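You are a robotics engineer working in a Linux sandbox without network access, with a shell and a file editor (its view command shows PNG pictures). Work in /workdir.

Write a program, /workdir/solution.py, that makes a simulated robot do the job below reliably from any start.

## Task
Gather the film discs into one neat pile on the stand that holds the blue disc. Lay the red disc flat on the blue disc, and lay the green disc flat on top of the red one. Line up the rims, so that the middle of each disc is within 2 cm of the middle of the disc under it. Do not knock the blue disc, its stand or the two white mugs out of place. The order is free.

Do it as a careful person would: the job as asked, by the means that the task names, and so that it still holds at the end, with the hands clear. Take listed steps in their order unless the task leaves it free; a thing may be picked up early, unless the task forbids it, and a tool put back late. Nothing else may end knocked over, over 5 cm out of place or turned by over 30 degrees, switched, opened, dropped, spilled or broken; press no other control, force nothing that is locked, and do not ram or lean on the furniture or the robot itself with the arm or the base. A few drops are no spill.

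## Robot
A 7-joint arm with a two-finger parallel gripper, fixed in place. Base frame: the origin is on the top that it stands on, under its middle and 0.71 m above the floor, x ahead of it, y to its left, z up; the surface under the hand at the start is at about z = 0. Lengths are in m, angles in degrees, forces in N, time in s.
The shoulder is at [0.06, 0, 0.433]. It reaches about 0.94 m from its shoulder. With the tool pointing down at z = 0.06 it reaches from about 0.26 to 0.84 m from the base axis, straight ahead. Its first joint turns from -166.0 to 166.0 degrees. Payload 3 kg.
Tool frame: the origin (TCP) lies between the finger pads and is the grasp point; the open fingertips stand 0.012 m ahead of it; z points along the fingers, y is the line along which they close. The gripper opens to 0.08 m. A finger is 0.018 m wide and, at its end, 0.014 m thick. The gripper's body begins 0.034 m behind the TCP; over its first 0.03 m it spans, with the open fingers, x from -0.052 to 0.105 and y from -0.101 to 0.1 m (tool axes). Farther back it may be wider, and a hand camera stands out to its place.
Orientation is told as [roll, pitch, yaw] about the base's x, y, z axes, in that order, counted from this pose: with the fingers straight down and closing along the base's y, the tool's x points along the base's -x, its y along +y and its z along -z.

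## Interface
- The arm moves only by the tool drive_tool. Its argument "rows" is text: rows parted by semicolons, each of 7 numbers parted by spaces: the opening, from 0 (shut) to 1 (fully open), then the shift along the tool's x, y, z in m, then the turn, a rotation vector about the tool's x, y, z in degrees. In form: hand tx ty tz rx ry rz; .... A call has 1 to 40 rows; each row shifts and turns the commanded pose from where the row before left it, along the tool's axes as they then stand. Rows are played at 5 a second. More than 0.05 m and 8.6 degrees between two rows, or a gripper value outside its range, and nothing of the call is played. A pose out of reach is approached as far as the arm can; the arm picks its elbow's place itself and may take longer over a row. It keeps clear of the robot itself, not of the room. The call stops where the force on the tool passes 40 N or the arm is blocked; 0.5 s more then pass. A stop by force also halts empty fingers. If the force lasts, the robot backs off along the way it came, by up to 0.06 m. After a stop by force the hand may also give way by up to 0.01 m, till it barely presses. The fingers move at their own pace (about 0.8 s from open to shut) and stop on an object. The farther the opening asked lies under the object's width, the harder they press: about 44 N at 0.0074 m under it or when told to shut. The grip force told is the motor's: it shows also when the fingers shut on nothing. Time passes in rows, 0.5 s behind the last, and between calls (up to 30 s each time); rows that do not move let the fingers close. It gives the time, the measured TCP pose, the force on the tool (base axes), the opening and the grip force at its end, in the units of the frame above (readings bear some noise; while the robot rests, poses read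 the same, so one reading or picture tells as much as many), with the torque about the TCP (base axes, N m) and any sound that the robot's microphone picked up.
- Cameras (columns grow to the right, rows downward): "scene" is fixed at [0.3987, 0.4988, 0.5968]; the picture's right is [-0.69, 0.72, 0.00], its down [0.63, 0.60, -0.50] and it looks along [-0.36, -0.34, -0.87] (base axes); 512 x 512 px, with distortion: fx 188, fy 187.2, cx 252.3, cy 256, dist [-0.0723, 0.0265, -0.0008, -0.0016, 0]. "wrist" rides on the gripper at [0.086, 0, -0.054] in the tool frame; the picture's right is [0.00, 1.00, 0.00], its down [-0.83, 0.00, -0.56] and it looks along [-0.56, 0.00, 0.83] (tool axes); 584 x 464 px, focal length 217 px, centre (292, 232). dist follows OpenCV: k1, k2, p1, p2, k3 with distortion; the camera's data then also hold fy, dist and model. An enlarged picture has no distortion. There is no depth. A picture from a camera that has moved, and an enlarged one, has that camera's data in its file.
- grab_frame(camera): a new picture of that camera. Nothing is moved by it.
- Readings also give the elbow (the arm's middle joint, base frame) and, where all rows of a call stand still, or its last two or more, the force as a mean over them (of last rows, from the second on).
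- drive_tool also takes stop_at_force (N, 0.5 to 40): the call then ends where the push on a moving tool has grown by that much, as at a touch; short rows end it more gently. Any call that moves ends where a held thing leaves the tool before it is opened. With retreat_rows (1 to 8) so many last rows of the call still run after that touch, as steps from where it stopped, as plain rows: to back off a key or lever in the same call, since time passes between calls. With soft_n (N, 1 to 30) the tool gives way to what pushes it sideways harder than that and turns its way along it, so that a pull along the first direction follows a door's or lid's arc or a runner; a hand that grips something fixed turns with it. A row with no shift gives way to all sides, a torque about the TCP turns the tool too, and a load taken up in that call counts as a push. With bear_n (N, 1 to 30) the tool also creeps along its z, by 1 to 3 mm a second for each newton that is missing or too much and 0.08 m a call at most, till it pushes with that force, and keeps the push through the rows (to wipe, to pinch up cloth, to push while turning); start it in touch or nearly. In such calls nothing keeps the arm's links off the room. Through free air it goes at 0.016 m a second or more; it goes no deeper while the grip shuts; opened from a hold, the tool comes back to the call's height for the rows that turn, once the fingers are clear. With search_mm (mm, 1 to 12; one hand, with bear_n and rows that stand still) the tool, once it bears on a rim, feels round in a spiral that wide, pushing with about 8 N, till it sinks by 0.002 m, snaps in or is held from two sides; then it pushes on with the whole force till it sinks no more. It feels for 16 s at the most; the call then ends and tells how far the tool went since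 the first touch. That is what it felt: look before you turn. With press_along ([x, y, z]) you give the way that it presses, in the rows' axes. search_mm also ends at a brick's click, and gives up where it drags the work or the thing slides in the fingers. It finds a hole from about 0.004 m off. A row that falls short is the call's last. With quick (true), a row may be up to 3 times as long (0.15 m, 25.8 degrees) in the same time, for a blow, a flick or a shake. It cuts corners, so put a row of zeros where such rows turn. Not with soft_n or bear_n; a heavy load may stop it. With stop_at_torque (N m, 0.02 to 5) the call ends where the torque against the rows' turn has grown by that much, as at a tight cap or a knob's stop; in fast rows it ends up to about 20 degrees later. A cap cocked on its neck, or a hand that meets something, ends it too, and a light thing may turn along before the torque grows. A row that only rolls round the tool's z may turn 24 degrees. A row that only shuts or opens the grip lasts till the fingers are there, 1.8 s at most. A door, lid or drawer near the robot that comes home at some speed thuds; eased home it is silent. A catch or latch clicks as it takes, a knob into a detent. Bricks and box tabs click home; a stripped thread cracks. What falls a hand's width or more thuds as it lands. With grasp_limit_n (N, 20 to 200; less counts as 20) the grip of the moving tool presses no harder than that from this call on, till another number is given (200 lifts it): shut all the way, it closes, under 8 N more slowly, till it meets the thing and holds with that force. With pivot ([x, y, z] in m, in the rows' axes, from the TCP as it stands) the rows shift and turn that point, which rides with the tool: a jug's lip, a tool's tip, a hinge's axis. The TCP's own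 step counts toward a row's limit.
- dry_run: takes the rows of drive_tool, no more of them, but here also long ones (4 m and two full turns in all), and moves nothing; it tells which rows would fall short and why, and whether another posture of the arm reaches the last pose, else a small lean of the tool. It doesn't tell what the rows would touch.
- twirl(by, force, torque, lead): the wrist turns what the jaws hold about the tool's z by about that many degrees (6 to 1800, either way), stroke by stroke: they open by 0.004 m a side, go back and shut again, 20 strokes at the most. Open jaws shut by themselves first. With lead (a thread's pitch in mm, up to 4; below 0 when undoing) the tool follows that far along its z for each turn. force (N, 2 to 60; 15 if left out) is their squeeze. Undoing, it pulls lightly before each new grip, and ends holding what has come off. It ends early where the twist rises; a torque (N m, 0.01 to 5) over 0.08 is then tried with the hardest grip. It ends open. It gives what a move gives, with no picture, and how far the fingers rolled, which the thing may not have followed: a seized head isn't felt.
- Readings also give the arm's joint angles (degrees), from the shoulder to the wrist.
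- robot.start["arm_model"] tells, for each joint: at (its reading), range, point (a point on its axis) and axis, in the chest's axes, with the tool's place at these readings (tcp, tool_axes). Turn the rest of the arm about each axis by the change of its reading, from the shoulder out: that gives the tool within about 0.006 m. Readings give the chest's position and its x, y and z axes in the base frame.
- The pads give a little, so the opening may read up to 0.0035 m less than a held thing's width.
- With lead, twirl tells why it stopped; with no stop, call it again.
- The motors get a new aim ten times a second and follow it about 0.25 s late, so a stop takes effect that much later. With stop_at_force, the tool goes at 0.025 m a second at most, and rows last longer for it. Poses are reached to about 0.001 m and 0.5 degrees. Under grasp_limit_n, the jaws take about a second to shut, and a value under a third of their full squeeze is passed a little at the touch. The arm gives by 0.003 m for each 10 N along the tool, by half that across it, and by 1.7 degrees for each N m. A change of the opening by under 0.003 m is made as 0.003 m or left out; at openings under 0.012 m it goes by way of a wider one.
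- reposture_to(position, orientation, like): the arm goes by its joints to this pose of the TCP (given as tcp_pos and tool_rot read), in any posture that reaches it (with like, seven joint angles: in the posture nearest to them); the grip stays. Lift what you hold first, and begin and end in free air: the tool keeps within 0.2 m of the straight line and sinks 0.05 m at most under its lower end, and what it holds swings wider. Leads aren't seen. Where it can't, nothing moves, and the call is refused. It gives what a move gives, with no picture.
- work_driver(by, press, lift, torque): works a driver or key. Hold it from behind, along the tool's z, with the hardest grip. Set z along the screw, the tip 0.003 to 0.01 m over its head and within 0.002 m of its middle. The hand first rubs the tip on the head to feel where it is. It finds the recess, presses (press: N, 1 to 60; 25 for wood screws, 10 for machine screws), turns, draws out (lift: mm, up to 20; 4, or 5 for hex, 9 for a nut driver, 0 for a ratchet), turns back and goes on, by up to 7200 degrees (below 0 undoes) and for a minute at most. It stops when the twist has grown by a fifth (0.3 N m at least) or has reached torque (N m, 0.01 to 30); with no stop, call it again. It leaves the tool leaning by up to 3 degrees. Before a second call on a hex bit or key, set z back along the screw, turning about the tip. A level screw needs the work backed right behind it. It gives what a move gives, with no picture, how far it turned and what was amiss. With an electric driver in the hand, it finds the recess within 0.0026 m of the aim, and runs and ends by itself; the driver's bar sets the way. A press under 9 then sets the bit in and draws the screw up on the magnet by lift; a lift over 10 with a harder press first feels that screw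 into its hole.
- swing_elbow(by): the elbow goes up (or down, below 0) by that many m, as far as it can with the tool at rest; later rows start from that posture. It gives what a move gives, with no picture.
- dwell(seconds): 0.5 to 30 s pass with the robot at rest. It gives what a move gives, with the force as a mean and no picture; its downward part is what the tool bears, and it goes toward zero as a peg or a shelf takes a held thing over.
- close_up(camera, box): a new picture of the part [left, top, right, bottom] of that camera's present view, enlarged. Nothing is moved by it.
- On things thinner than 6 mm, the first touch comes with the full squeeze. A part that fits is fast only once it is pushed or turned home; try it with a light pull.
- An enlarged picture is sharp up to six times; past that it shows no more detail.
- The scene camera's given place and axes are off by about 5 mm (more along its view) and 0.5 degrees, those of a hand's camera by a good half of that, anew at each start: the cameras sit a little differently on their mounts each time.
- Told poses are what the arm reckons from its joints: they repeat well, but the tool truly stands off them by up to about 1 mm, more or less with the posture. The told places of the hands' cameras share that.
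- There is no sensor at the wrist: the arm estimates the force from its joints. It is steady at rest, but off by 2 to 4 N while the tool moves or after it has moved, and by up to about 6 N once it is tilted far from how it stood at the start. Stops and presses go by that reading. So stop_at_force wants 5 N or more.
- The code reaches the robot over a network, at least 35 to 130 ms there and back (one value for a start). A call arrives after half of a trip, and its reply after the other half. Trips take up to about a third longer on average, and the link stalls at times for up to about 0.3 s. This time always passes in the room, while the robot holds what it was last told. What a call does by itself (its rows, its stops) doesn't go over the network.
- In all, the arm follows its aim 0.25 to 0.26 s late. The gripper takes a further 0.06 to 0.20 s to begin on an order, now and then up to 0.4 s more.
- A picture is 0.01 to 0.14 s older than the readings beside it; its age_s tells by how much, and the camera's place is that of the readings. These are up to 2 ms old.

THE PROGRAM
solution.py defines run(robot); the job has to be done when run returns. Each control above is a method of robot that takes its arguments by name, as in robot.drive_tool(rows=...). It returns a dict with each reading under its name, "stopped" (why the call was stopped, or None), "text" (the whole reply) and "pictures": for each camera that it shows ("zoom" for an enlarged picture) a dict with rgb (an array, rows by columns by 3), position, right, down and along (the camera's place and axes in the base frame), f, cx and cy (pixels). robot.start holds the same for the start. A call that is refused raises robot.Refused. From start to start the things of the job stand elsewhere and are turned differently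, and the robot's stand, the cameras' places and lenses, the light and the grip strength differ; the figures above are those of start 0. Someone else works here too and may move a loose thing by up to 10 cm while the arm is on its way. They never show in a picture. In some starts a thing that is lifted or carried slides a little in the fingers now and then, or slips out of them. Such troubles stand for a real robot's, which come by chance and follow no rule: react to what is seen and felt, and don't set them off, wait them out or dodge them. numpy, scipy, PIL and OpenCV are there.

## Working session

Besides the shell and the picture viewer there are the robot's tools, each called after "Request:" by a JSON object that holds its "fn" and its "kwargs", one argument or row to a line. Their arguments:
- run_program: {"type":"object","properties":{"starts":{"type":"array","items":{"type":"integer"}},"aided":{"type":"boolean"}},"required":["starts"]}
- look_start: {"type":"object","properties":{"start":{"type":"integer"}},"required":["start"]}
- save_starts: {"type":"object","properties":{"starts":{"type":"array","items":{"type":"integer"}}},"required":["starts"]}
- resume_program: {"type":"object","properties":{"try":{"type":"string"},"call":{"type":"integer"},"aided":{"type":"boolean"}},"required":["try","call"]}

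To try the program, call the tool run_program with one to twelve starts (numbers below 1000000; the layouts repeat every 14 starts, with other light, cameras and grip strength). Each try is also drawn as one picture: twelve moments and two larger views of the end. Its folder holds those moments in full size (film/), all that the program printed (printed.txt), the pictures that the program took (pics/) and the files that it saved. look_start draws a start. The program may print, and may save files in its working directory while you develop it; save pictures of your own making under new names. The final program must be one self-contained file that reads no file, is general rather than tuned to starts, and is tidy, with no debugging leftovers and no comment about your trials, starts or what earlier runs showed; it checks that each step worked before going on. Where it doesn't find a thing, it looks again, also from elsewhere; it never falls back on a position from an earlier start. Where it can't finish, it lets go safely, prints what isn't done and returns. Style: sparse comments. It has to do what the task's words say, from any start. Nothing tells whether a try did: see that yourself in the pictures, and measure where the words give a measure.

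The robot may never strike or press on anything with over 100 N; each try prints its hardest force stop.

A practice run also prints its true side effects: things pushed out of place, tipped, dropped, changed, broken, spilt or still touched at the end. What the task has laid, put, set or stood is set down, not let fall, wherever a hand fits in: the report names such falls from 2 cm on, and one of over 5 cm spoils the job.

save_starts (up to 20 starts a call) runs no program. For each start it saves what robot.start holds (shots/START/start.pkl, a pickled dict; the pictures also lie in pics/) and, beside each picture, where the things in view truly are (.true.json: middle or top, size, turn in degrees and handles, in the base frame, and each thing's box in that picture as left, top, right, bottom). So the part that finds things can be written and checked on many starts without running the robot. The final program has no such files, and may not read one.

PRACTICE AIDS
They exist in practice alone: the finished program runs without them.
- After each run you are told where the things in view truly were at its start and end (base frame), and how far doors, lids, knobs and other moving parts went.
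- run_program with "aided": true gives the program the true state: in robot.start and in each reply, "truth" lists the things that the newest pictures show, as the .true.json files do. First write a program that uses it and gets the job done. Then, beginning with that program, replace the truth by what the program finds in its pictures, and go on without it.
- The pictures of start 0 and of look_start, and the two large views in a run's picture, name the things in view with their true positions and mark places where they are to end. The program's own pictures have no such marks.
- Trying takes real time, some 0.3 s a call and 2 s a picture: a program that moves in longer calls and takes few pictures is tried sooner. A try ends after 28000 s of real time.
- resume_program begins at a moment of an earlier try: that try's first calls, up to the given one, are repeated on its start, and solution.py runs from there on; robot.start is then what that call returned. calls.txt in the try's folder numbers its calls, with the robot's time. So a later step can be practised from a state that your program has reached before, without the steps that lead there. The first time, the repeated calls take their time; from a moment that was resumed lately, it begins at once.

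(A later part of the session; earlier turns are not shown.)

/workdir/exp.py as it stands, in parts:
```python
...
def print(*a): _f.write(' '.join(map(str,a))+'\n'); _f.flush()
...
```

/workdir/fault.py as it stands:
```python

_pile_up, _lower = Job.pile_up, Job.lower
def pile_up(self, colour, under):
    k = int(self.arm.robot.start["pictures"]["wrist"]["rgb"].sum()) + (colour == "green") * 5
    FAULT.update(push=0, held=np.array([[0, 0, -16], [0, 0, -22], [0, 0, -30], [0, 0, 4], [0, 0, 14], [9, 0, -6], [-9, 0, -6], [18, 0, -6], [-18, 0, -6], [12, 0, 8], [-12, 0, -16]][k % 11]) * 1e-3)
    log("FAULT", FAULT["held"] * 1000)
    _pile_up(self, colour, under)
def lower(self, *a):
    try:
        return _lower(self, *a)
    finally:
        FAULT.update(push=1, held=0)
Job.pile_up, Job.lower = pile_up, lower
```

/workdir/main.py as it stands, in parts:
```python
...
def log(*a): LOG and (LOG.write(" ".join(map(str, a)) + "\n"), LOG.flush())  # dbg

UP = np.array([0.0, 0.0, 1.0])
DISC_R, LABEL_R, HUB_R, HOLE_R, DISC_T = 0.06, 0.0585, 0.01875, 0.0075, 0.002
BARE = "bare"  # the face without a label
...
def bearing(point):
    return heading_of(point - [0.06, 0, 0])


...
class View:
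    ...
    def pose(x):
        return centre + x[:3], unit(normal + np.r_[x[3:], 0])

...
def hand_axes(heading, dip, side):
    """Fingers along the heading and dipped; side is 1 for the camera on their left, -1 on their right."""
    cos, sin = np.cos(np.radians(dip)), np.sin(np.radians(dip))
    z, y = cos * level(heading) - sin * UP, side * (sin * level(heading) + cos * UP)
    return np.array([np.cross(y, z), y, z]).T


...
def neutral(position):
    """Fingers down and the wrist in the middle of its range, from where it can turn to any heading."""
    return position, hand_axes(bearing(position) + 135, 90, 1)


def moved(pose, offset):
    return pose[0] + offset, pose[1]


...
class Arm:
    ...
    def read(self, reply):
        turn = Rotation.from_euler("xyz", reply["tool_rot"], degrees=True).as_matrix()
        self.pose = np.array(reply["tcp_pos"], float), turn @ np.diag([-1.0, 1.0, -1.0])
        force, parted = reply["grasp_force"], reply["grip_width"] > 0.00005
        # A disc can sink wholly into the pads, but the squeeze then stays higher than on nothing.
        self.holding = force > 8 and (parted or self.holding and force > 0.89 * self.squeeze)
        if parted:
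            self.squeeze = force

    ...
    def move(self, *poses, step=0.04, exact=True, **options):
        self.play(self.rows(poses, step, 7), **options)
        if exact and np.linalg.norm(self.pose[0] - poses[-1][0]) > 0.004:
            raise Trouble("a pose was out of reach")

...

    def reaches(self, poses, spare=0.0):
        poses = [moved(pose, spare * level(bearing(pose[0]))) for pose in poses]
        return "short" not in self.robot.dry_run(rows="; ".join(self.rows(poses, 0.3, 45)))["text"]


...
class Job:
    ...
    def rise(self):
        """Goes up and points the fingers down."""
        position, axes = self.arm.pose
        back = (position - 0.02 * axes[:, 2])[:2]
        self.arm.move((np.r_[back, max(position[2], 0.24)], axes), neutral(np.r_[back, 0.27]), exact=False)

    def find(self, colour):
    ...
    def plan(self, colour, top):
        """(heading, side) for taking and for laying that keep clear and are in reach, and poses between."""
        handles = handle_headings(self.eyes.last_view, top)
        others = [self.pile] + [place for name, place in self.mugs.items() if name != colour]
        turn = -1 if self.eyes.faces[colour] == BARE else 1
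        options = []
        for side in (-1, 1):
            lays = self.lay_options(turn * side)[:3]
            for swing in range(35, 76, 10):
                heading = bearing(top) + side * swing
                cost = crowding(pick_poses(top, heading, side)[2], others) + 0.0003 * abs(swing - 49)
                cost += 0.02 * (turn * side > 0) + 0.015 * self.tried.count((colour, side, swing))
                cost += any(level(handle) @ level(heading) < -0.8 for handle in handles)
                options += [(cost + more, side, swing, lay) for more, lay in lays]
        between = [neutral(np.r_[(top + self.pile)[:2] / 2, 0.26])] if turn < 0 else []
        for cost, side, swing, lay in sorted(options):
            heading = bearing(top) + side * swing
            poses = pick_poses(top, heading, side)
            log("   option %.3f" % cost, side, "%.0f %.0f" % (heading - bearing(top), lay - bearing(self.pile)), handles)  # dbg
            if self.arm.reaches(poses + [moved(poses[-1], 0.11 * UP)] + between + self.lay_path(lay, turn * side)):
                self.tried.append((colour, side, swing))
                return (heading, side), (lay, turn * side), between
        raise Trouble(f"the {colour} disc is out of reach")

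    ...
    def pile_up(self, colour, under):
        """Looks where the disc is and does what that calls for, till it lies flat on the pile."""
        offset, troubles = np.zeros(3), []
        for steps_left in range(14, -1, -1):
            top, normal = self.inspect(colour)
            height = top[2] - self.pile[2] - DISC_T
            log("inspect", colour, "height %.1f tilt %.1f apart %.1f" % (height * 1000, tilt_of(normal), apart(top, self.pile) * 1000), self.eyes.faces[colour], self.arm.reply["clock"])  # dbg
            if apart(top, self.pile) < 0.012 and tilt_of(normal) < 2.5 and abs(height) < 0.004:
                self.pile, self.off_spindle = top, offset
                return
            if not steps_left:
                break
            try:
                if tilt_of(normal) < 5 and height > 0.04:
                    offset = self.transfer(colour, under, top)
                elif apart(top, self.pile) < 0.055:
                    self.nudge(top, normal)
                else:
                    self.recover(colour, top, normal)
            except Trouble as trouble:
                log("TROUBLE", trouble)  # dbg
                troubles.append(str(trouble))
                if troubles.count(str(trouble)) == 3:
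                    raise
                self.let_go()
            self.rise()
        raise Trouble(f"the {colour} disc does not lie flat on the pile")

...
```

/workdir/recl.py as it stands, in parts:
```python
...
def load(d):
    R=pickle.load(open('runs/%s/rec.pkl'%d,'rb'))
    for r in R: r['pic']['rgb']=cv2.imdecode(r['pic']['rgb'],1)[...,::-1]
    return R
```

Request:
{"fn": "run_program", "kwargs": {
  "starts": [0,1,2,3,4,7,8,9,11,12],
  "aided": true
}}

```text
start 0: the program ran to its end; ended at 183 s after 164 calls; force stops 0; side effects: none; picture: runs/042_start0/film.png
truly, at the start (base frame, m): film disc middle [0.039, 0.535, 0.096], turned -45.0 degrees; film disc middle [0.438, 0.552, 0.023], turned -45.0 degrees; film disc middle [0.516, 0.262, 0.096], turned -45.0 degrees; mug middle [0.052, 0.547, 0.048], turned 45.0 degrees
truly, at the end (base frame, m): film disc middle [0.439, 0.552, 0.024], turned -71.0 degrees; film disc middle [0.438, 0.552, 0.023], turned -45.0 degrees; film disc middle [0.44, 0.553, 0.026], turned -165.0 degrees; first disc stand middle [0.438, 0.552, 0.017], turned -45.0 degrees; mug middle [0.529, 0.275, 0.048], turned 45.0 degrees
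The red and the green disc lie flat on the blue one.

start 1: the program ran to its end; ended at 173 s after 161 calls; force stops 0; side effects: disc tipped; picture: runs/042_start1/film.png
truly, at the start (base frame, m): film disc middle [0.038, 0.74, 0.096], turned -45.0 degrees; film disc middle [0.438, 0.552, 0.023], turned -45.0 degrees; film disc middle [0.516, 0.262, 0.096], turned -45.0 degrees; first disc stand middle [0.438, 0.552, 0.017], turned -45.0 degrees; mug middle [0.529, 0.274, 0.048], turned 45.0 degrees; mug middle [0.051, 0.752, 0.048], turned 45.0 degrees
truly, at the end (base frame, m): film disc middle [0.437, 0.552, 0.024], turned -103.0 degrees; film disc middle [0.437, 0.551, 0.023], turned -67.0 degrees; film disc middle [0.428, 0.419, 0.001], turned -151.0 degrees; first disc stand middle [0.438, 0.552, 0.017], turned -45.0 degrees; mug middle [0.529, 0.274, 0.048], turned 45.0 degrees
Not done: the green disc on the red one (the finger missed the hole of the green disc).

start 2: the program ran to its end; ended at 175 s after 170 calls; force stops 0; side effects: none; picture: runs/042_start2/film.png
truly, at the start (base frame, m): film disc middle [0.06, 0.626, 0.096], turned -45.0 degrees; film disc middle [0.438, 0.622, 0.023], turned -45.0 degrees; film disc middle [0.516, 0.332, 0.096], turned -45.0 degrees; mug middle [0.073, 0.638, 0.048], turned 45.0 degrees
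truly, at the end (base frame, m): film disc middle [0.438, 0.622, 0.024], turned -66.0 degrees; film disc middle [0.438, 0.622, 0.023], turned -45.0 degrees; film disc middle [0.438, 0.622, 0.026], turned -124.0 degrees; first disc stand middle [0.438, 0.622, 0.017], turned -45.0 degrees; mug middle [0.529, 0.345, 0.048], turned 45.0 degrees; mug middle [0.073, 0.638, 0.048], turned 45.0 degrees
The red and the green disc lie flat on the blue one.

start 3: the program ran to its end; ended at 250 s after 396 calls; force stops 0; side effects: disc tipped; picture: runs/042_start3/film.png
truly, at the start (base frame, m): film disc middle [0.206, 0.643, 0.096], turned -45.0 degrees; film disc middle [0.438, 0.622, 0.023], turned -45.0 degrees; film disc middle [0.516, 0.332, 0.096], turned -45.0 degrees; mug middle [0.529, 0.345, 0.048], turned 45.0 degrees; first disc stand middle [0.438, 0.622, 0.017], turned -45.0 degrees; mug middle [0.218, 0.655, 0.048], turned 45.0 degrees
truly, at the end (base frame, m): 
Not done: the green disc on the red one (the disc has fallen where the hand can't get at it).

start 4: the program ran to its end; ended at 243 s after 225 calls; force stops 0; side effects: none; picture: runs/042_start4/film.png
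truly, at the start (base frame, m): film disc middle [0.175, 0.6, 0.096], turned -45.0 degrees; film disc middle [0.544, 0.587, 0.023], turned -45.0 degrees; film disc middle [0.622, 0.297, 0.096], turned -45.0 degrees; mug middle [0.635, 0.31, 0.048], turned 45.0 degrees
truly, at the end (base frame, m): film disc middle [0.544, 0.587, 0.024], turned -57.0 degrees; film disc middle [0.544, 0.587, 0.023], turned -45.0 degrees; film disc middle [0.544, 0.587, 0.026], turned -19.0 degrees; first disc stand middle [0.544, 0.587, 0.017], turned -45.0 degrees; mug middle [0.635, 0.31, 0.048], turned 45.0 degrees; mug middle [0.188, 0.612, 0.048], turned 45.0 degrees
The red and the green disc lie flat on the blue one.

start 7: the program ran to its end; ended at 56 s after 115 calls; force stops 0; side effects: disc tipped; disc was dropped, not set down; disc doesn't lie flat; film disc was let fall 18 cm into its place; picture: runs/042_start7/film.png
truly, at the start (base frame, m): film disc middle [0.224, 0.79, 0.096], turned -45.0 degrees; film disc middle [0.473, 0.658, 0.023], turned -45.0 degrees; film disc middle [0.551, 0.368, 0.096], turned -45.0 degrees
truly, at the end (base frame, m): film disc middle [0.453, 0.749, 0.015], turned -86.0 degrees; film disc middle [0.473, 0.658, 0.023], turned -47.0 degrees; film disc middle [0.551, 0.368, 0.096], turned -45.0 degrees; first disc stand middle [0.473, 0.658, 0.017], turned -45.0 degrees; mug middle [0.236, 0.803, 0.048], turned 45.0 degrees; mug middle [0.564, 0.381, 0.048], turned 45.0 degrees
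Not done: the red disc on the blue one and the green disc on the red one (the disc has fallen where the hand can't get at it).

start 8: the program ran to its end; ended at 211 s after 201 calls; force stops 0; side effects: disc was dropped, not set down; film disc was let fall 8 cm into its place; picture: runs/042_start8/film.png
truly, at the start (base frame, m): film disc middle [0.246, 0.603, 0.096], turned -45.0 degrees; film disc middle [0.474, 0.587, 0.023], turned -45.0 degrees; film disc middle [0.551, 0.297, 0.096], turned -45.0 degrees; mug middle [0.564, 0.31, 0.048], turned 45.0 degrees
truly, at the end (base frame, m): film disc middle [0.475, 0.588, 0.024], turned -80.0 degrees; film disc middle [0.475, 0.588, 0.023], turned -80.0 degrees; film disc middle [0.475, 0.586, 0.026], turned -45.0 degrees; first disc stand middle [0.473, 0.587, 0.017], turned -45.0 degrees; mug middle [0.258, 0.615, 0.048], turned 45.0 degrees; mug middle [0.564, 0.31, 0.048], turned 45.0 degrees
The red and the green disc lie flat on the blue one.

start 9: the program ran to its end; ended at 186 s after 174 calls; force stops 0; side effects: none; picture: runs/042_start9/film.png
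truly, at the start (base frame, m): film disc middle [0.058, 0.79, 0.096], turned -45.0 degrees; film disc middle [0.474, 0.587, 0.023], turned -45.0 degrees; film disc middle [0.551, 0.297, 0.096], turned -45.0 degrees
truly, at the end (base frame, m): film disc middle [0.475, 0.586, 0.024], turned -171.0 degrees; film disc middle [0.474, 0.586, 0.023], turned -45.0 degrees; film disc middle [0.475, 0.586, 0.026], turned -21.0 degrees; first disc stand middle [0.474, 0.587, 0.017], turned -45.0 degrees; mug middle [0.564, 0.31, 0.048], turned 45.0 degrees
The red and the green disc lie flat on the blue one.

start 11: the program ran to its end; ended at 47 s after 228 calls; force stops 0; side effects: disc was dropped, not set down; film disc was let fall 13 cm into its place; picture: runs/042_start11/film.png
truly, at the start (base frame, m): film disc middle [0.155, 0.65, 0.096], turned -45.0 degrees; film disc middle [0.474, 0.587, 0.023], turned -45.0 degrees; film disc middle [0.552, 0.297, 0.096], turned -45.0 degrees; first disc stand middle [0.474, 0.587, 0.017], turned -45.0 degrees; mug middle [0.168, 0.662, 0.048], turned 45.0 degrees; mug middle [0.564, 0.31, 0.048], turned 45.0 degrees
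truly, at the end (base frame, m): film disc middle [0.137, 0.788, 0.001], turned 29.0 degrees; film disc middle [0.474, 0.587, 0.023], turned -45.0 degrees; film disc middle [0.552, 0.297, 0.096], turned -45.0 degrees; mug middle [0.168, 0.662, 0.048], turned 45.0 degrees
Not done: the red disc on the blue one and the green disc on the red one (the disc has fallen where the hand can't get at it).

start 12: the program ran to its end; ended at 373 s after 323 calls; force stops 0; side effects: none; picture: runs/042_start12/film.png
truly, at the start (base frame, m): film disc middle [0.123, 0.726, 0.096], turned -45.0 degrees; film disc middle [0.509, 0.552, 0.023], turned -45.0 degrees; film disc middle [0.587, 0.262, 0.096], turned -45.0 degrees; mug middle [0.135, 0.738, 0.048], turned 45.0 degrees
truly, at the end (base frame, m): film disc middle [0.511, 0.551, 0.024], turned 123.0 degrees; film disc middle [0.507, 0.552, 0.026], turned -21.0 degrees; first disc stand middle [0.509, 0.552, 0.017], turned -45.0 degrees; mug middle [0.599, 0.275, 0.048], turned 45.0 degrees
The red and the green disc lie flat on the blue one.
```

```bash
cd /workdir; for s in 1 3 7 11 12 4; do echo "== $s"; grep -E "^inspect|TROUBLE|FAULT|nudge|hook|!!|depth" runs/042_start$s/log.txt | sed -E 's/ +/ /g' | cut -c1-110 | uniq | tr '\n' ';' | cut -c1-2600; echo; done
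```

```text
== 1
inspect red height 70.5 tilt 0.2 apart 442.2 red 5.6;inspect red height 0.4 tilt 0.1 apart 0.6 red 40.5;inspect green height 69.2 tilt 0.1 apart 300.1 green 42.8;FAULT drop at row 5 of 7;TROUBLE dropped;inspect green height -10.9 tilt 17.1 apart 90.1 bare 68.5; option 0.009 hook 1 -30; nudge {} [556.8 540. 11.6] lean 0 [-77.8 -77.8 0. ];inspect green height -27.8 tilt 0.6 apart 132.0 bare 93.9; option 0.001 hook -1 0;!! clock: 104.3 | tcp_pos: [0.4001, 0.442, 0.0258] | tool_rot: [0.0, 45.1, -131.1] | force: [2.1, 1.1, 3.5] | ; depth 2.4:3.5/0; depth 0.1:1.6/0; hooked 0.044 0.1;TROUBLE the finger missed the hole of the green disc;inspect green height -27.8 tilt 0.5 apart 132.3 bare 120.0; option 0.001 hook -1 0; depth 3.1:4.0/1;!! clock: 133.3 | tcp_pos: [0.4017, 0.4417, 0.0218] | tool_rot: [0.2, 44.8, -131.6] | force: [0.8, 0.6, 1.6] |; depth -0.1:2.5/2; hooked 0.0438 0.1;TROUBLE the finger missed the hole of the green disc;inspect green height -27.9 tilt 0.6 apart 132.3 bare 146.2; option 0.001 hook -1 0; depth 2.0:4.0/2; depth -0.0:4.5/1; depth -1.1:1.7/3; hooked 0.0437 0.0;TROUBLE the finger missed the hole of the green disc;

== 3
inspect red height 69.9 tilt 0.2 apart 233.2 red 5.9;inspect red height -0.0 tilt 0.1 apart 0.2 red 43.2;inspect green height 69.8 tilt 0.1 apart 299.8 green 45.8;FAULT drop at row 0 of 7;TROUBLE dropped;inspect green height -27.0 tilt 0.5 apart 281.8 bare 69.9; option 0.000 hook -1 -30; depth 2.9:0.8/10; depth 0.4:0.7/10; depth -0.8:-0.0/6; hooked 0.0485 20.1;!! clock: 90.7 | tcp_pos: [0.3697, 0.3797, 0.0318] | tool_rot: [0.0, 45.0, -163.0] | force: [0.1, 0.6, -2.3] |;TROUBLE the arm was stopped (stopped in row 5: the held thing left the tool; the commanded pose is now the mea;inspect green height -27.0 tilt 0.5 apart 277.3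 bare 100.1; option 0.000 hook -1 -30; depth 2.9:0.9/12; depth -0.5:1.0/11; depth -1.1:1.2/10; depth -0.6:0.6/13; depth -2.0:0.8/9; depth 1.8:0.6/9; depth -2.7:0.9/9; depth 1.1:0.8/11; depth -2.1:0.5/12; hooked 0.0446 0.9;TROUBLE the finger missed the hole of the green disc;inspect green height -26.8 tilt 0.7 apart 208.7 bare 144.6; option 0.000 hook -1 -30; depth 2.6:1.0/11; depth 0.6:1.1/8; depth -0.6:0.2/10; hooked 0.0492 20.5;!! clock: 166.4 | tcp_pos: [0.3346, 0.464, 0.0891] | tool_rot: [-0.4, 45.1, -154.4] | force: [0.8, 0.2, 0.0] |;inspect green height -26.7 tilt 0.6 apart 203.8 bare 175.8; option 0.000 hook -1 -30; depth 3.5:1.4/9; depth -0.2:1.4/12; depth -0.9:1.7/11; depth 0.6:1.4/9; depth -1.8:1.2/10; depth 1.3:1.6/7; depth -2.4:1.5/10; depth 2.1:1.2/10; depth -0.4:1.3/9; hooked 0.0455 2.0;TROUBLE the finger missed the hole of the green disc;!! clock: 215.3 | tcp_pos: [0.3043, 0.453, 0.2283] | tool_rot: [-0.4, 45.0, -154.0] | force: [-0.1, 1.4, -0.5];!! clock: 217.8 | tcp_pos: [0.3134, 0.4419, 0.2277] | tool_rot: [-16.6, 36.0, 160.3] | force: [-0.5, 1.0, 0.5];inspect green height -25.9 tilt 0.2 apart 201.7 bare 217.8; option 0.000 hook -1 -30; option 0.000 hook 1 -30; option 0.001 hook -1 0; option 0.002 hook 1 -60;TROUBLE the disc has fallen where the hand can't get at it;!! clock: 227.9 | tcp_pos: [0.3007, 0.4391, 0.2386] | tool_rot: [-17.4, 35.7, 160.3] | force: [0.0, 1.0, -0.8];!! clock: 228.7 | tcp_pos: [0.3024, 0.4375, 0.2376] | tool_rot: [-18.5, 34.7, 156.5] | force: [0.7, 1.8, -0.3];inspect green height -26.2 tilt 0.4 apart 201.5 bare 228.7; option 0.000 hook -1 -30; option 0.000 hook 1 -30; option 0.001 hook -1 0; option 0.002 hook 1 -60;TROUBLE the disc has fallen where the hand can't get at it;!! clock: 238.8 | tcp_pos: [0.2898, 0.4345, 0.2395] | tool_rot: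 [-18.9, 33.7, 155.2] | force: [-0.7, 1.1, 0.5];!! clock: 239.6 | tcp_pos: [0.2913, 0.4332, 0.2381] | tool_rot: [-19.9, 32.2, 151.4] | force: [1.0, 1.9, 0.9] ;i

== 7
inspect red height 70.5 tilt 0.1 apart 281.6 red 6.5;FAULT drop at row 5 of 7;!! clock: 19.8 | tcp_pos: [0.4261, 0.646, 0.217] | tool_rot: [-61.0, 0.4, 103.0] | force: [1.4, 0.5, 2.5] | to;TROUBLE dropped;!! clock: 43.4 | tcp_pos: [0.4394, 0.7135, 0.2342] | tool_rot: [-0.3, -0.3, 62.0] | force: [0.6, -0.6, 2.4] | ;inspect red height -16.8 tilt 14.6 apart 93.6 bare 43.4; option 0.016 hook -1 0;TROUBLE the disc has fallen where the hand can't get at it;!! clock: 48.3 | tcp_pos: [0.438, 0.7115, 0.2705] | tool_rot: [-0.1, 0.1, 106.9] | force: [0.5, 1.0, 1.4] | to;inspect red height -17.4 tilt 14.9 apart 94.3 bare 48.3; option 0.016 hook -1 0;TROUBLE the disc has fallen where the hand can't get at it;!! clock: 52.4 | tcp_pos: [0.4378, 0.7129, 0.2591] | tool_rot: [0.2, -0.3, 94.2] | force: [1.3, 0.1, 1.4] | to;inspect red height -17.6 tilt 14.8 apart 94.3 bare 52.4; option 0.016 hook -1 0;TROUBLE the disc has fallen where the hand can't get at it;

== 11
inspect red height 70.4 tilt 0.2 apart 324.8 red 5.1;FAULT drop at row 0 of 8;TROUBLE dropped;inspect red height -23.4 tilt 0.1 apart 392.2 red 26.1; option 0.003 hook -1 -90;TROUBLE the disc has fallen where the hand can't get at it;inspect red height -23.4 tilt 0.0 apart 392.6 red 33.6; option 0.003 hook -1 -90;TROUBLE the disc has fallen where the hand can't get at it;inspect red height -23.2 tilt 0.0 apart 392.2 red 41.1; option 0.003 hook -1 -90;TROUBLE the disc has fallen where the hand can't get at it;

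== 12
inspect red height 70.6 tilt 0.2 apart 422.5 red 7.1;FAULT drop at row 4 of 11;TROUBLE dropped;inspect red height -24.7 tilt 0.1 apart 211.4 bare 30.0; option 0.000 hook 1 -30; depth 3.2:1.8/9; depth -1.0:1.9/8; depth -1.1:1.7/9; depth -0.3:1.8/8; depth -1.4:1.6/10; depth 1.1:1.7/9; depth -2.6:1.7/10; depth 1.3:1.7/11; depth -0.0:1.9/5; hooked 0.0437 0.4;TROUBLE the finger missed the hole of the red disc;inspect red height -25.1 tilt 0.1 apart 210.3 bare 70.5; option 0.000 hook 1 -30; depth 2.3:1.9/8; depth -1.2:0.5/9; hooked 0.0486 20.3;!! clock: 88.7 | tcp_pos: [0.3387, 0.6155, 0.091] | tool_rot: [0.4, 44.6, -141.6] | force: [1.4, -4.8, 1.3] | ;inspect red height -25.0 tilt 0.2 apart 212.0 bare 97.5; option 0.000 hook 1 -30; depth 2.8:1.4/9; depth -0.8:0.1/7; hooked 0.0486 21.1;!! clock: 116.2 | tcp_pos: [0.3404, 0.6219, 0.0786] | tool_rot: [0.0, 45.0, -141.8] | force: [1.0, -4.7, 0.7] ;inspect red height -25.0 tilt 0.1 apart 208.5 bare 125.4; option 0.000 hook 1 -30; depth 2.6:1.2/9; depth -0.4:0.0/8; hooked 0.0486 20.7;inspect red height 69.3 tilt 0.1 apart 418.2 bare 160.1;!! clock: 174.1 | tcp_pos: [0.3168, 0.6384, 0.2605] | tool_rot: [0.1, 0.0, 113.0] | force: [0.5, 0.9, 1.1] | t;TROUBLE the arm was stopped (stopped in row 16: the held thing left the tool; the commanded pose is now the me;inspect red height -25.1 tilt 0.2 apart 175.3 bare 180.6; option 0.001 hook -1 0; depth 2.2:1.1/8; depth 0.2:1.3/7; depth -1.2:1.1/6; depth 0.6:1.1/9; depth -0.9:1.5/6; depth 1.2:1.3/7; depth -1.2:1.2/8; depth 1.9:1.2/6; depth 0.2:1.3/5; hooked 0.0437 0.1;TROUBLE the finger missed the hole of the red disc;inspect red height -25.3 tilt 0.2 apart 180.1 bare 222.5; option 0.000 hook 1 -30; depth 2.7:1.4/8; depth -0.2:1.5/9; depth -1.0:-0.0/9; hooked 0.0486 19.9;!! clock: 241.4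 | tcp_pos: [0.4004, 0.6514, 0.0325] | tool_rot: [-0.1, 45.1, -145.0] | force: [0.8, -2.6, 0.2];TROUBLE the arm was stopped (stopped in row 6: the held thing left the tool; the commanded pose is now the mea;inspect red height -25.3 tilt 0.2 apart 177.3 bare 250.5; option 0.001 hook 1 -30; depth 2.5:1.5/7; depth -0.5:0.2/5; hooked 0.0486 20.0;inspect red height 69.4 tilt 0.1 apart 418.5 bare 291.3;inspect red height 1.1 tilt 0.1 apart 1.2 red 331.5;inspect green height 69.0 tilt 0.1 apart 298.6 green 333.8;inspect green height 1.2 tilt 0.1 apart 2.8 green 372.8;

== 4
inspect red height 70.2 tilt 0.1 apart 369.9 red 6.8;inspect red height 0.2 tilt 0.0 apart 0.4 red 44.2;inspect green height 69.4 tilt 0.1 apart 300.5 green 46.7;FAULT drop at row 0 of 7;TROUBLE dropped;inspect green height -27.7 tilt 0.3 apart 190.1 bare 69.6; option 0.000 hook -1 -30; depth 2.7:1.1/7; depth -0.3:0.8/10; depth -0.8:0.9/8; depth 0.5:0.7/9; depth -1.5:0.8/8; depth 1.0:0.8/11; depth -2.1:0.8/9; depth 2.2:0.9/8; depth -0.2:0.7/9; hooked 0.0436 0.1;TROUBLE the finger missed the hole of the green disc;inspect green height -27.5 tilt 0.3 apart 188.6 bare 111.7; option 0.000 hook -1 -30; depth 2.9:0.6/11; depth -0.2:0.7/10; depth -1.2:0.7/10; depth 0.2:0.5/10; depth -1.6:0.8/9; depth 1.4:0.7/9; depth -2.3:0.7/8; depth 2.2:0.7/10; depth -0.0:0.9/11; hooked 0.0441 0.1;TROUBLE the finger missed the hole of the green disc;inspect green height -27.4 tilt 0.3 apart 184.9 bare 153.7; option 0.000 hook -1 -30; depth 3.3:0.5/12; depth -0.3:0.7/11; depth -0.7:0.8/8; depth 0.6:0.5/12; depth -2.1:0.1/6; depth 1.4:0.1/11; depth -1.6:-0.1/11; hooked 0.0487 21.4;inspect green height 67.5 tilt 0.1 apart 301.3 bare 200.6;inspect green height 0.9 tilt 0.1 apart 1.0 green 242.8;
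```

```bash
cd /workdir && sed -n '/^    def slide/,/^    def let_go/p' main.py | head -130; ls runs | tail -3
```

```text
    def slide(self, strokes, **options):
        """Slides a disc with the shut fingers, by the first (pose, shift) that is in reach."""
        arm = self.arm
        for start, shift in strokes:
            way_in = [neutral(arm.pose[0]), moved(start, 0.12 * UP), moved(start, 0.02 * UP)]
            if arm.reaches(way_in + [start, moved(start, shift)], spare=0.015):
                break
        else:
            raise Trouble("the disc has fallen where the hand can't get at it")
        log("   nudge", options, start[0] * 1000, "lean %.0f" % tilt_of(-start[1][:, 2]), shift * 1000)  # dbg
        arm.opening = 0
        arm.move(*way_in)
        with suppress(Trouble):
            arm.move(start, step=0.005, stop_at_force=12)
            arm.shift(shift, step=min(np.linalg.norm(shift) / 10, 0.005), stop_at_force=12, **options)
        back = moved(arm.pose, 0.012 * UP if options else 0.003 * UP - RUN_UP * unit(shift))
        arm.move(back, moved(back, 0.14 * UP), exact=False)
        arm.grip(FULL_OPENING)

    def nudge(self, top, normal):
        """Pushes a disc that rests on the spindle's tip by its rim, so that it drops over the spindle."""
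        spindle = self.spindle()
        way = unit((spindle - top - 0.02 * normal) * [1, 1, 0])
        shift = (RUN_UP + max(apart(top, spindle), 0.005)) * way
        self.slide((pose, shift) for pose in push_poses(top, way, spindle[2] - 0.007))

    def hook_options(self, top):
        """(cost, swing, side) of the ways to hook a disc at this place, the best first."""
        things = [self.pile, *self.mugs.values()]
        options = []
        for side, swing in product((-1, 1), range(0, -91, -30)):
            pose = hook_pose(top, swing, side)
            room = min(apart(pose[0] + side * 0.04 * pose[1][:, 1], thing) for thing in things)
            options.append((crowding(pose, things, 0.155) + max(0.1 - room, 0) + 0.00005 * abs(swing + 25), swing, side))
        return sorted(options)

    def make_room(self, top, normal):
        """Drags a fallen disc towards open table. One that leans is pushed, as pressing it would tip the pile."""
        mugs, flat = list(self.mugs.values()), tilt_of(normal) < 3
        lowest = top[2] - DISC_T - DISC_R * np.hypot(*normal[:2])
        touches = sorted(drag_poses(top), key=lambda pose: crowding(pose, mugs) - 0.1 * apart(pose[0], self.pile))
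        strokes = []
        for way, distance in product(map(level, range(0, 360, 15)), (0.06, 0.11)):
            shifts, end = np.outer([0, 0.25, 0.5, 1], distance * way), top + distance * way
            if any(apart(top + shift, thing) < min(0.13, apart(top, thing)) - 0.001
                   for shift, thing in product(shifts, mugs + [self.pile])):
                continue
            cost = self.hook_options(end)[0][0] + 0.1 * max(0.18 - apart(end, self.pile), 0)
            cost += 0.15 * abs(np.hypot(*end[:2]) - 0.55)
            for pose in touches[:20] if flat else push_poses(top, way, lowest + 0.001):
                path = [moved(pose, shift) for shift in shifts]
                crowded = max(crowding(stop, mugs) for stop in path)
                if crowded < 0.012 and min(apart(stop[0], self.pile) for stop in path) > 0.09:
                    strokes.append((cost + crowded, (pose, shifts[-1])))
        strokes = [stroke for _, stroke in sorted(strokes, key=lambda item: item[0])[:60]]
        self.slide(strokes, **({"bear_n": 5} if flat else {}))

    def feel_for_hole(self, pose, side):
        """Dabs the finger across the hole, which is hardly wider, till it sinks in."""
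        arm, highest = self.arm, -np.inf
        for aside in (0.003, 0, -0.0007, 0.0007, -0.0014, 0.0014, -0.0021, 0.0021, 0):
            spot = moved(pose, aside * pose[1][:, 1])
            arm.move(moved(spot, 0.008 * UP), step=0.005, exact=False)
            arm.move(moved(spot, -0.0015 * UP), step=0.002, exact=False)
            height = (arm.pose[0] + arm.pose[1] @ hook_corner(side))[2]
            log("   depth %.1f:%.1f/%.0f" % ((arm.pose[0] + arm.pose[1] @ hook_corner(side) - pose[0] - pose[1] @ hook_corner(side)) @ pose[1][:, 1] * 1000, height * 1000, arm.reply["force"][2]))  # dbg
            if height < highest - 0.0008:
                return
            highest = max(highest, height)

    def fetch(self, colour, top, swing, side):
        """Lifts a disc off the table by its hole and rim and sets it back on its mug."""
        arm, pose = self.arm, hook_pose(top, swing, side)
        arm.opening = PART_OPENING / FULL_OPENING
        arm.move(neutral(arm.pose[0]), moved(pose, 0.14 * UP), exact=False)
        arm.move(moved(pose, 0.04 * UP), step=0.02)
        fit = self.eyes.sight(colour, top)  # the fingers may hide too much of it
        if fit and apart(fit[0], top) > 0.01:
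            raise Trouble(f"the {colour} disc was no longer in its place")
        pose = hook_pose(fit[0] if fit else top, swing, side)
        self.eyes.moves[colour] += 1
        arm.move(moved(pose, 0.008 * UP), step=0.005, stop_at_force=10)
        self.feel_for_hole(pose, side)
        self.way_back = hook_pose(self.mugs[colour], -25, side), 0.025
        arm.grip(0.044, grasp_limit_n=20)
        log("   hooked", arm.reply["grip_width"], arm.reply["grasp_force"])  # dbg
        if not arm.holding:
            raise Trouble(f"the finger missed the hole of the {colour} disc")
        arm.shift(0.02 * UP, step=0.004, exact=False)
        self.let_go()

    def recover(self, colour, top, normal):
        """Fetches a fallen disc if it lies flat with room around it; if not, makes room."""
        for cost, swing, side in self.hook_options(top):
            pose = hook_pose(top, swing, side)
            way_in = [neutral(self.arm.pose[0]), moved(pose, 0.14 * UP), pose]
            if cost < 0.008 or (cost, swing, side) == self.hook_options(top)[0]: log("   option %.3f hook" % cost, side, swing)  # dbg
            if cost < 0.008 and tilt_of(normal) < 3 and self.arm.reaches(way_in, spare=0.02):
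                return self.fetch(colour, top, swing, side)
        self.make_room(top, normal)

    def let_go(self):
042_start7
042_start8
042_start9
```

```bash
cd /workdir && for s in 1 3 7 12; do echo "== $s"; grep -E "^!!" runs/042_start$s/log.txt | python -c "
import sys,re
for l in list(sys.stdin)[:5]:
    print(' | '.join(x[:170] for x in l.strip().split(' | ') if not re.match('force|torque|chest|grasp_f|tool_rot|picture',x)))
"; done; grep -E "option|nudge" runs/042_start11/log.txt | head -3; grep -n "reposture\|swing_elbow" *.py | head
```

```text
== 1
!! clock: 104.3 | tcp_pos: [0.4001, 0.442, 0.0258] | grip_width: 0.06 | joint angles: [-9.8, 75.1, 48.7, 120.2, -163.8, 41.6, -71.1] | elbow: [0.3851, 0.0069, 0.4619] | out of reach, approached as far as the arm can: row 7 (row 7: joint 5 at its end (1 is at the shoulder); short by 0.003 m and 0.0 degrees) | joints allow a turn about the tool's z of: [210.0, -140.0]
!! clock: 133.3 | tcp_pos: [0.4017, 0.4417, 0.0218] | grip_width: 0.06 | joint angles: [-12.0, 78.2, 49.9, 120.0, -163.5, 42.8, -74.8] | elbow: [0.3861, -0.005, 0.4452] | out of reach, approached as far as the arm can: row 2 (row 2: joint 5 at its end (1 is at the shoulder); short by 0.003 m and 0.0 degrees) | joints allow a turn about the tool's z of: [210.0, -140.0]
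== 3
!! clock: 90.7 | tcp_pos: [0.3697, 0.3797, 0.0318] | grip_width: 0.0439 | joint angles: [59.0, 43.2, -2.8, 128.2, -134.7, 37.3, -6.8] | elbow: [0.2059, 0.2348, 0.6069] | joints allow a turn about the tool's z of: [180.0, -270.0] | stopped in row 5: the held thing left the tool; the commanded pose is now the measured one
!! clock: 166.4 | tcp_pos: [0.3346, 0.464, 0.0891] | grip_width: 0.0442 | joint angles: [92.3, 42.9, -28.6, 121.8, -131.1, 18.5, -1.1] | elbow: [0.0891, 0.2701, 0.6152] | joints allow a turn about the tool's z of: [140.0, -260.0] | stopped in row 4: the held thing left the tool; the commanded pose is now the measured one
!! clock: 215.3 | tcp_pos: [0.3043, 0.453, 0.2283] | grip_width: 0.0601 | joint angles: [129.4, 37.6, -49.9, 148.3, 37.7, -20.0, -152.8] | elbow: [-0.0411, 0.2218, 0.651] | out of reach, approached as far as the arm can: row 6 (row 6: the arm would meet the robot's body; short by 0.011 m and 0.0 degrees) | joints allow a turn about the tool's z of: [310.0, 0.0]
!! clock: 217.8 | tcp_pos: [0.3134, 0.4419, 0.2277] | grip_width: 0.0601 | joint angles: [97.7, 34.1, -17.2, 119.7, 119.0, -33.0, -207.7] | elbow: [0.052, 0.244, 0.651] | out of reach, approached as far as the arm can: row 6 (row 6: joint 6, 7 at its end (1 is at the shoulder); short by 0.001 m and 4.0 degrees) | joints allow a turn about the tool's z of: [360.0, 0.0]
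!! clock: 227.9 | tcp_pos: [0.3007, 0.4391, 0.2386] | grip_width: 0.0601 | joint angles: [102.2, 32.2, -20.5, 121.5, 121.1, -32.4, -208.4] | elbow: [0.0391, 0.2351, 0.6589] | out of reach, approached as far as the arm can: row 2 (row 2: joint 6, 7 at its end (1 is at the shoulder); short by 0.004 m and 7.0 degrees) | joints allow a turn about the tool's z of: [360.0, 0.0]
== 7
!! clock: 19.8 | tcp_pos: [0.4261, 0.646, 0.217] | grip_width: 0.0127 | joint angles: [67.0, 44.1, 0.1, 94.6, -95.2, 45.5, 40.8] | elbow: [0.169, 0.257, 0.602] | joints allow a turn about the tool's z of: [70.0, -250.0] | heard: thud
!! clock: 43.4 | tcp_pos: [0.4394, 0.7135, 0.2342] | grip_width: 0.0601 | joint angles: [57.8, 77.2, 17.9, 23.4, -18.0, 80.2, 2.9] | elbow: [0.212, 0.2888, 0.4259] | out of reach, approached as far as the arm can: row 7 (row 7: the arm is stretched; short by 0.009 m and 0.0 degrees) | joints allow a turn about the tool's z of: [120.0, -210.0]
!! clock: 48.3 | tcp_pos: [0.438, 0.7115, 0.2705] | grip_width: 0.0601 | joint angles: [58.1, 72.6, 14.9, 26.1, -14.5, 82.1, -42.2] | elbow: [0.2141, 0.2871, 0.4508] | out of reach, approached as far as the arm can: row 1 (row 1: the arm is stretched; short by 0.006 m and 6.0 degrees) | joints allow a turn about the tool's z of: [160.0, -170.0]
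!! clock: 52.4 | tcp_pos: [0.4378, 0.7129, 0.2591] | grip_width: 0.0601 | joint angles: [58.6, 74.4, 13.7, 24.5, -13.1, 81.7, -30.0] | elbow: [0.2129, 0.2881, 0.441] | out of reach, approached as far as the arm can: row 3 (row 3: the arm is stretched; short by 0.007 m and 6.0 degrees) | joints allow a turn about the tool's z of: [150.0, -180.0]
== 12
!! clock: 88.7 | tcp_pos: [0.3387, 0.6155, 0.091] | grip_width: 0.0427 | joint angles: [83.2, 53.3, -21.0, 96.1, -115.7, 10.1, -29.3] | elbow: [0.125, 0.2941, 0.56] | joints allow a turn about the tool's z of: [200.0, -250.0] | stopped in row 5: the held thing left the tool; the commanded pose is now the measured one
!! clock: 116.2 | tcp_pos: [0.3404, 0.6219, 0.0786] | grip_width: 0.0427 | joint angles: [112.5, 78.2, -58.2, 102.4, -46.8, -21.2, -63.9] | elbow: [0.0029, 0.321, 0.4551] | joints allow a turn about the tool's z of: [330.0, -180.0] | stopped in row 4: the held thing left the tool; the commanded pose is now the measured one
!! clock: 174.1 | tcp_pos: [0.3168, 0.6384, 0.2605] | grip_width: 0.0 | joint angles: [90.4, 38.6, -26.9, 92.9, 20.6, 53.6, -56.8] | elbow: [0.095, 0.2549, 0.634] | joints allow a turn about the tool's z of: [190.0, -190.0] | heard: thud | stopped in row 16: the held thing left the tool; the commanded pose is now the measured one
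!! clock: 241.4 | tcp_pos: [0.4004, 0.6514, 0.0325] | grip_width: 0.0427 | joint angles: [97.0, 80.2, -44.2, 88.9, -21.7, -11.8, -94.9] | elbow: [0.0781, 0.326, 0.4281] | joints allow a turn about the tool's z of: [310.0, -160.0] | stopped in row 6: the held thing left the tool; the commanded pose is now the measured one
   option 0.004 -1 -45 -35 []
   option 0.003 hook -1 -90
   option 0.003 hook -1 -90
lib1.py:23:        s.last=s.r.reposture_to(position=[float(v) for v in p],orientation=rpy(R),like=[float(v) for v in np.degrees(q)]); s.rep('repost',p,R)
```

```bash
cd /workdir && python - <<'EOF'
import pickle,glob
d=pickle.load(open(sorted(glob.glob('shots/*/start.pkl'))[0],'rb'))
print(list(d.keys()))
for j in d['arm_model']['joints'] if 'joints' in d['arm_model'] else d['arm_model']: print(j if not isinstance(j,dict) else {k:j[k] for k in ('at','range')})
EOF
sed -n 15,26p lib1.py | cut -c1-220
```

```text
['stopped', 'text', 'clock', 'tcp_pos', 'tool_rot', 'force', 'torque', 'grip_width', 'grasp_force', 'joint angles', 'elbow', 'chest position', 'chest axes', 'pictures', 'arm_model']
at
range
point
axis
slides
tcp
tool_axes
            rows+=rows_to(p,R,np.array(p1,float),R1,g,step,ang); p,R=p1,R1; s.g=g
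        s.last=s.r.drive_tool(rows=txt(rows),**k); s.rep(tag,p,R); return s.last
    def go(s,p,R,tag='',g=None,**k): return s.path([(p,R,s.g if g is None else g)],tag,**k)
    def grip(s,w,n=1):
        s.g=w/0.08
        s.last=s.r.drive_tool(rows=txt([[s.g,0,0,0,0,0,0]]*n)); s.rep('grip')
    def repost(s,p,R,seed):
        q=s.k.ik(p,R,np.radians(seed)); print('like',np.degrees(q))
        s.last=s.r.reposture_to(position=[float(v) for v in p],orientation=rpy(R),like=[float(v) for v in np.degrees(q)]); s.rep('repost',p,R)
    def zoom(s,cam,P,half):
        if cam=='scene': pic=s.r.start['pictures']['scene']
        else: pic=s.r.grab_frame(camera=cam)['pictures'][cam]
```

```bash
cd /workdir && python - <<'EOF'
import pickle,glob
d=pickle.load(open(sorted(glob.glob('shots/*/start.pkl'))[0],'rb'))
print(d['arm_model']['range'], d['joint angles'], d['tool_rot'])
s=open('main.py').read()
s=s.replace('''    """Fingers down and the wrist in the middle of its range, from where it can turn to any heading."""
    return position, hand_axes(bearing(position) + 135, 90, 1)
''','''    """Over this place or as near as is easy: fingers down, and the wrist in the middle of its range."""
    radius = np.hypot(*position[:2])
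    position = np.r_[position[:2] * np.clip(radius, 0.4, 0.7) / radius, 0.27]
    return position, hand_axes(bearing(position) + 135, 90, 1)
''')
s=s.replace('''        force, parted = reply["grasp_force"], reply["grip_width"] > 0.00005
''','''        self.joints = reply["joint angles"]
        force, parted = reply["grasp_force"], reply["grip_width"] > 0.00005
''')
s=s.replace('''    def reaches(self, poses, spare''','''    def unwind(self):
        """Brings the elbow back up and the wrist straight, if they have wandered."""
        log("   joints", self.joints)  # dbg
        if max(abs(self.joints[2]), abs(self.joints[4])) > 40:
            position, axes = moved(neutral(self.pose[0]), 0.07 * UP)
            self.move((position, self.pose[1]), exact=False)
            angles = Rotation.from_matrix(axes @ TOOL_AT_REST).as_euler("xyz", degrees=True)
            with suppress(self.robot.Refused):
                self.read(self.robot.reposture_to(position=position.tolist(), orientation=angles.tolist(),
                                                  like=[float(bearing(position)), 20, 0, 110, 0, 50, -42]))
                log("   joints now", self.joints)  # dbg

    def reaches(self, poses, spare''')
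s=s.replace("turn @ np.diag([-1.0, 1.0, -1.0])","turn @ TOOL_AT_REST")
s=s.replace('''DISC_R, LABEL_R,''','''TOOL_AT_REST = np.diag([-1.0, 1.0, -1.0])
DISC_R, LABEL_R,''',1)
s=s.replace('''        back = (position - 0.02 * axes[:, 2])[:2]
        self.arm.move((np.r_[back, max(position[2], 0.24)], axes), neutral(np.r_[back, 0.27]), exact=False)
''','''        high = np.r_[(position - 0.02 * axes[:, 2])[:2], max(position[2], 0.24)]
        self.arm.move((high, axes), neutral(high), exact=False)
        self.arm.unwind()
''')
s=s.replace("between = [neutral(np.r_[(top + self.pile)[:2] / 2, 0.26])]","between = [neutral((top + self.pile) / 2)]")
s=s.replace("troubles.count(str(trouble)) == 3","troubles.count(str(trouble)) == 4")
open('main.py','w').write(s)
EOF
grep -n "neutral(" main.py | cut -c1-150; cat main.py fault.py > solution.py && python -c "import ast;ast.parse(open('solution.py').read())"
```

```text
[[-164.0, 164.0], [-99.0, 99.0], [-164.0, 164.0], [6.0, 174.0], [-164.0, 164.0], [-33.0, 179.0], [-209.0, 119.0]] [74.3, -19.3, 16.7, 156.6, 8.1, 42.0, 84.0] [0.2, 0.0, 0.1]
388:def neutral(position):
507:            position, axes = moved(neutral(self.pose[0]), 0.07 * UP)
546:        self.arm.move((high, axes), neutral(high), exact=False)
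596:        between = [neutral((top + self.pile) / 2)] if turn < 0 else []
704:            way_in = [neutral(arm.pose[0]), moved(start, 0.12 * UP), moved(start, 0.02 * UP)]
774:        arm.move(neutral(arm.pose[0]), moved(pose, 0.14 * UP), exact=False)
795:            way_in = [neutral(self.arm.pose[0]), moved(pose, 0.14 * UP), pose]
```

Request:
{"fn": "run_program", "kwargs": {
  "starts": [2,4,7,9,13,21],
  "aided": true
}}

```text
start 2: the program ran to its end; ended at 148 s after 116 calls; force stops 0; side effects: disc doesn't lie flat; picture: runs/043_start2/film.png
truly, at the start (base frame, m): film disc middle [0.06, 0.626, 0.096], turned -45.0 degrees; film disc middle [0.438, 0.622, 0.023], turned -45.0 degrees; film disc middle [0.516, 0.332, 0.096], turned -45.0 degrees; mug middle [0.073, 0.638, 0.048], turned 45.0 degrees
truly, at the end (base frame, m): film disc middle [0.506, 0.61, 0.018], turned -77.0 degrees; film disc middle [0.427, 0.625, 0.023], turned -43.0 degrees; first disc stand middle [0.429, 0.625, 0.017], turned -44.0 degrees
Not done: the red disc on the blue one and the green disc on the red one (the disc has fallen where the hand can't get at it).

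start 4: the program ran to its end; ended at 174 s after 154 calls; force stops 0; side effects: none; picture: runs/043_start4/film.png
truly, at the start (base frame, m): film disc middle [0.175, 0.6, 0.096], turned -45.0 degrees; film disc middle [0.544, 0.587, 0.023], turned -45.0 degrees; film disc middle [0.622, 0.297, 0.096], turned -45.0 degrees; mug middle [0.635, 0.31, 0.048], turned 45.0 degrees
truly, at the end (base frame, m): film disc middle [0.533, 0.587, 0.024], turned -52.0 degrees; film disc middle [0.534, 0.588, 0.026], turned -7.0 degrees; first disc stand middle [0.535, 0.588, 0.017], turned -45.0 degrees; mug middle [0.635, 0.31, 0.048], turned 45.0 degrees; mug middle [0.188, 0.612, 0.048], turned 45.0 degrees
The red and the green disc lie flat on the blue one.

start 7: the program ran to its end; ended at 122 s after 124 calls; force stops 0; side effects: none; picture: runs/043_start7/film.png
truly, at the start (base frame, m): film disc middle [0.224, 0.79, 0.096], turned -45.0 degrees; film disc middle [0.473, 0.658, 0.023], turned -45.0 degrees; film disc middle [0.551, 0.368, 0.096], turned -45.0 degrees
truly, at the end (base frame, m): film disc middle [0.475, 0.657, 0.024], turned -65.0 degrees; film disc middle [0.473, 0.657, 0.026], turned -25.0 degrees; first disc stand middle [0.474, 0.658, 0.017], turned -45.0 degrees; mug middle [0.236, 0.803, 0.048], turned 45.0 degrees; mug middle [0.564, 0.381, 0.048], turned 45.0 degrees
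The red and the green disc lie flat on the blue one.

start 9: the program ran to its end; ended at 129 s after 124 calls; force stops 0; side effects: none; picture: runs/043_start9/film.png
truly, at the start (base frame, m): film disc middle [0.058, 0.79, 0.096], turned -45.0 degrees; film disc middle [0.474, 0.587, 0.023], turned -45.0 degrees; film disc middle [0.551, 0.297, 0.096], turned -45.0 degrees
truly, at the end (base frame, m): film disc middle [0.472, 0.589, 0.024], turned -81.0 degrees; film disc middle [0.475, 0.588, 0.023], turned -45.0 degrees; film disc middle [0.473, 0.588, 0.026], turned -25.0 degrees; first disc stand middle [0.474, 0.587, 0.017], turned -45.0 degrees; mug middle [0.564, 0.31, 0.048], turned 45.0 degrees
The red and the green disc lie flat on the blue one.

start 13: the program ran to its end; ended at 148 s after 137 calls; force stops 0; side effects: none; picture: runs/043_start13/film.png
truly, at the start (base frame, m): film disc middle [0.092, 0.587, 0.096], turned -45.0 degrees; film disc middle [0.438, 0.552, 0.023], turned -45.0 degrees; film disc middle [0.516, 0.262, 0.096], turned -45.0 degrees; mug middle [0.104, 0.6, 0.048], turned 45.0 degrees
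truly, at the end (base frame, m): film disc middle [0.434, 0.55, 0.024], turned -66.0 degrees; film disc middle [0.436, 0.549, 0.023], turned -43.0 degrees; film disc middle [0.435, 0.551, 0.026], turned -10.0 degrees; first disc stand middle [0.435, 0.551, 0.017], turned -45.0 degrees; mug middle [0.529, 0.275, 0.048], turned 45.0 degrees; mug middle [0.104, 0.6, 0.048], turned 45.0 degrees
The red and the green disc lie flat on the blue one.

start 21: the program ran to its end; ended at 59 s after 85 calls; force stops 0; side effects: disc doesn't lie flat; picture: runs/043_start21/film.png
truly, at the start (base frame, m): film disc middle [0.224, 0.79, 0.096], turned -45.0 degrees; film disc middle [0.473, 0.658, 0.023], turned -45.0 degrees; film disc middle [0.551, 0.368, 0.096], turned -45.0 degrees
truly, at the end (base frame, m): film disc middle [0.507, 0.663, 0.029], turned -66.0 degrees; film disc middle [0.473, 0.658, 0.023], turned -45.0 degrees; film disc middle [0.551, 0.368, 0.096], turned -45.0 degrees; first disc stand middle [0.473, 0.658, 0.017], turned -45.0 degrees; mug middle [0.564, 0.381, 0.048], turned 45.0 degrees; mug middle [0.236, 0.803, 0.048], turned 45.0 degrees
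Not done: the red disc on the blue one and the green disc on the red one (the disc has fallen where the hand can't get at it).
```

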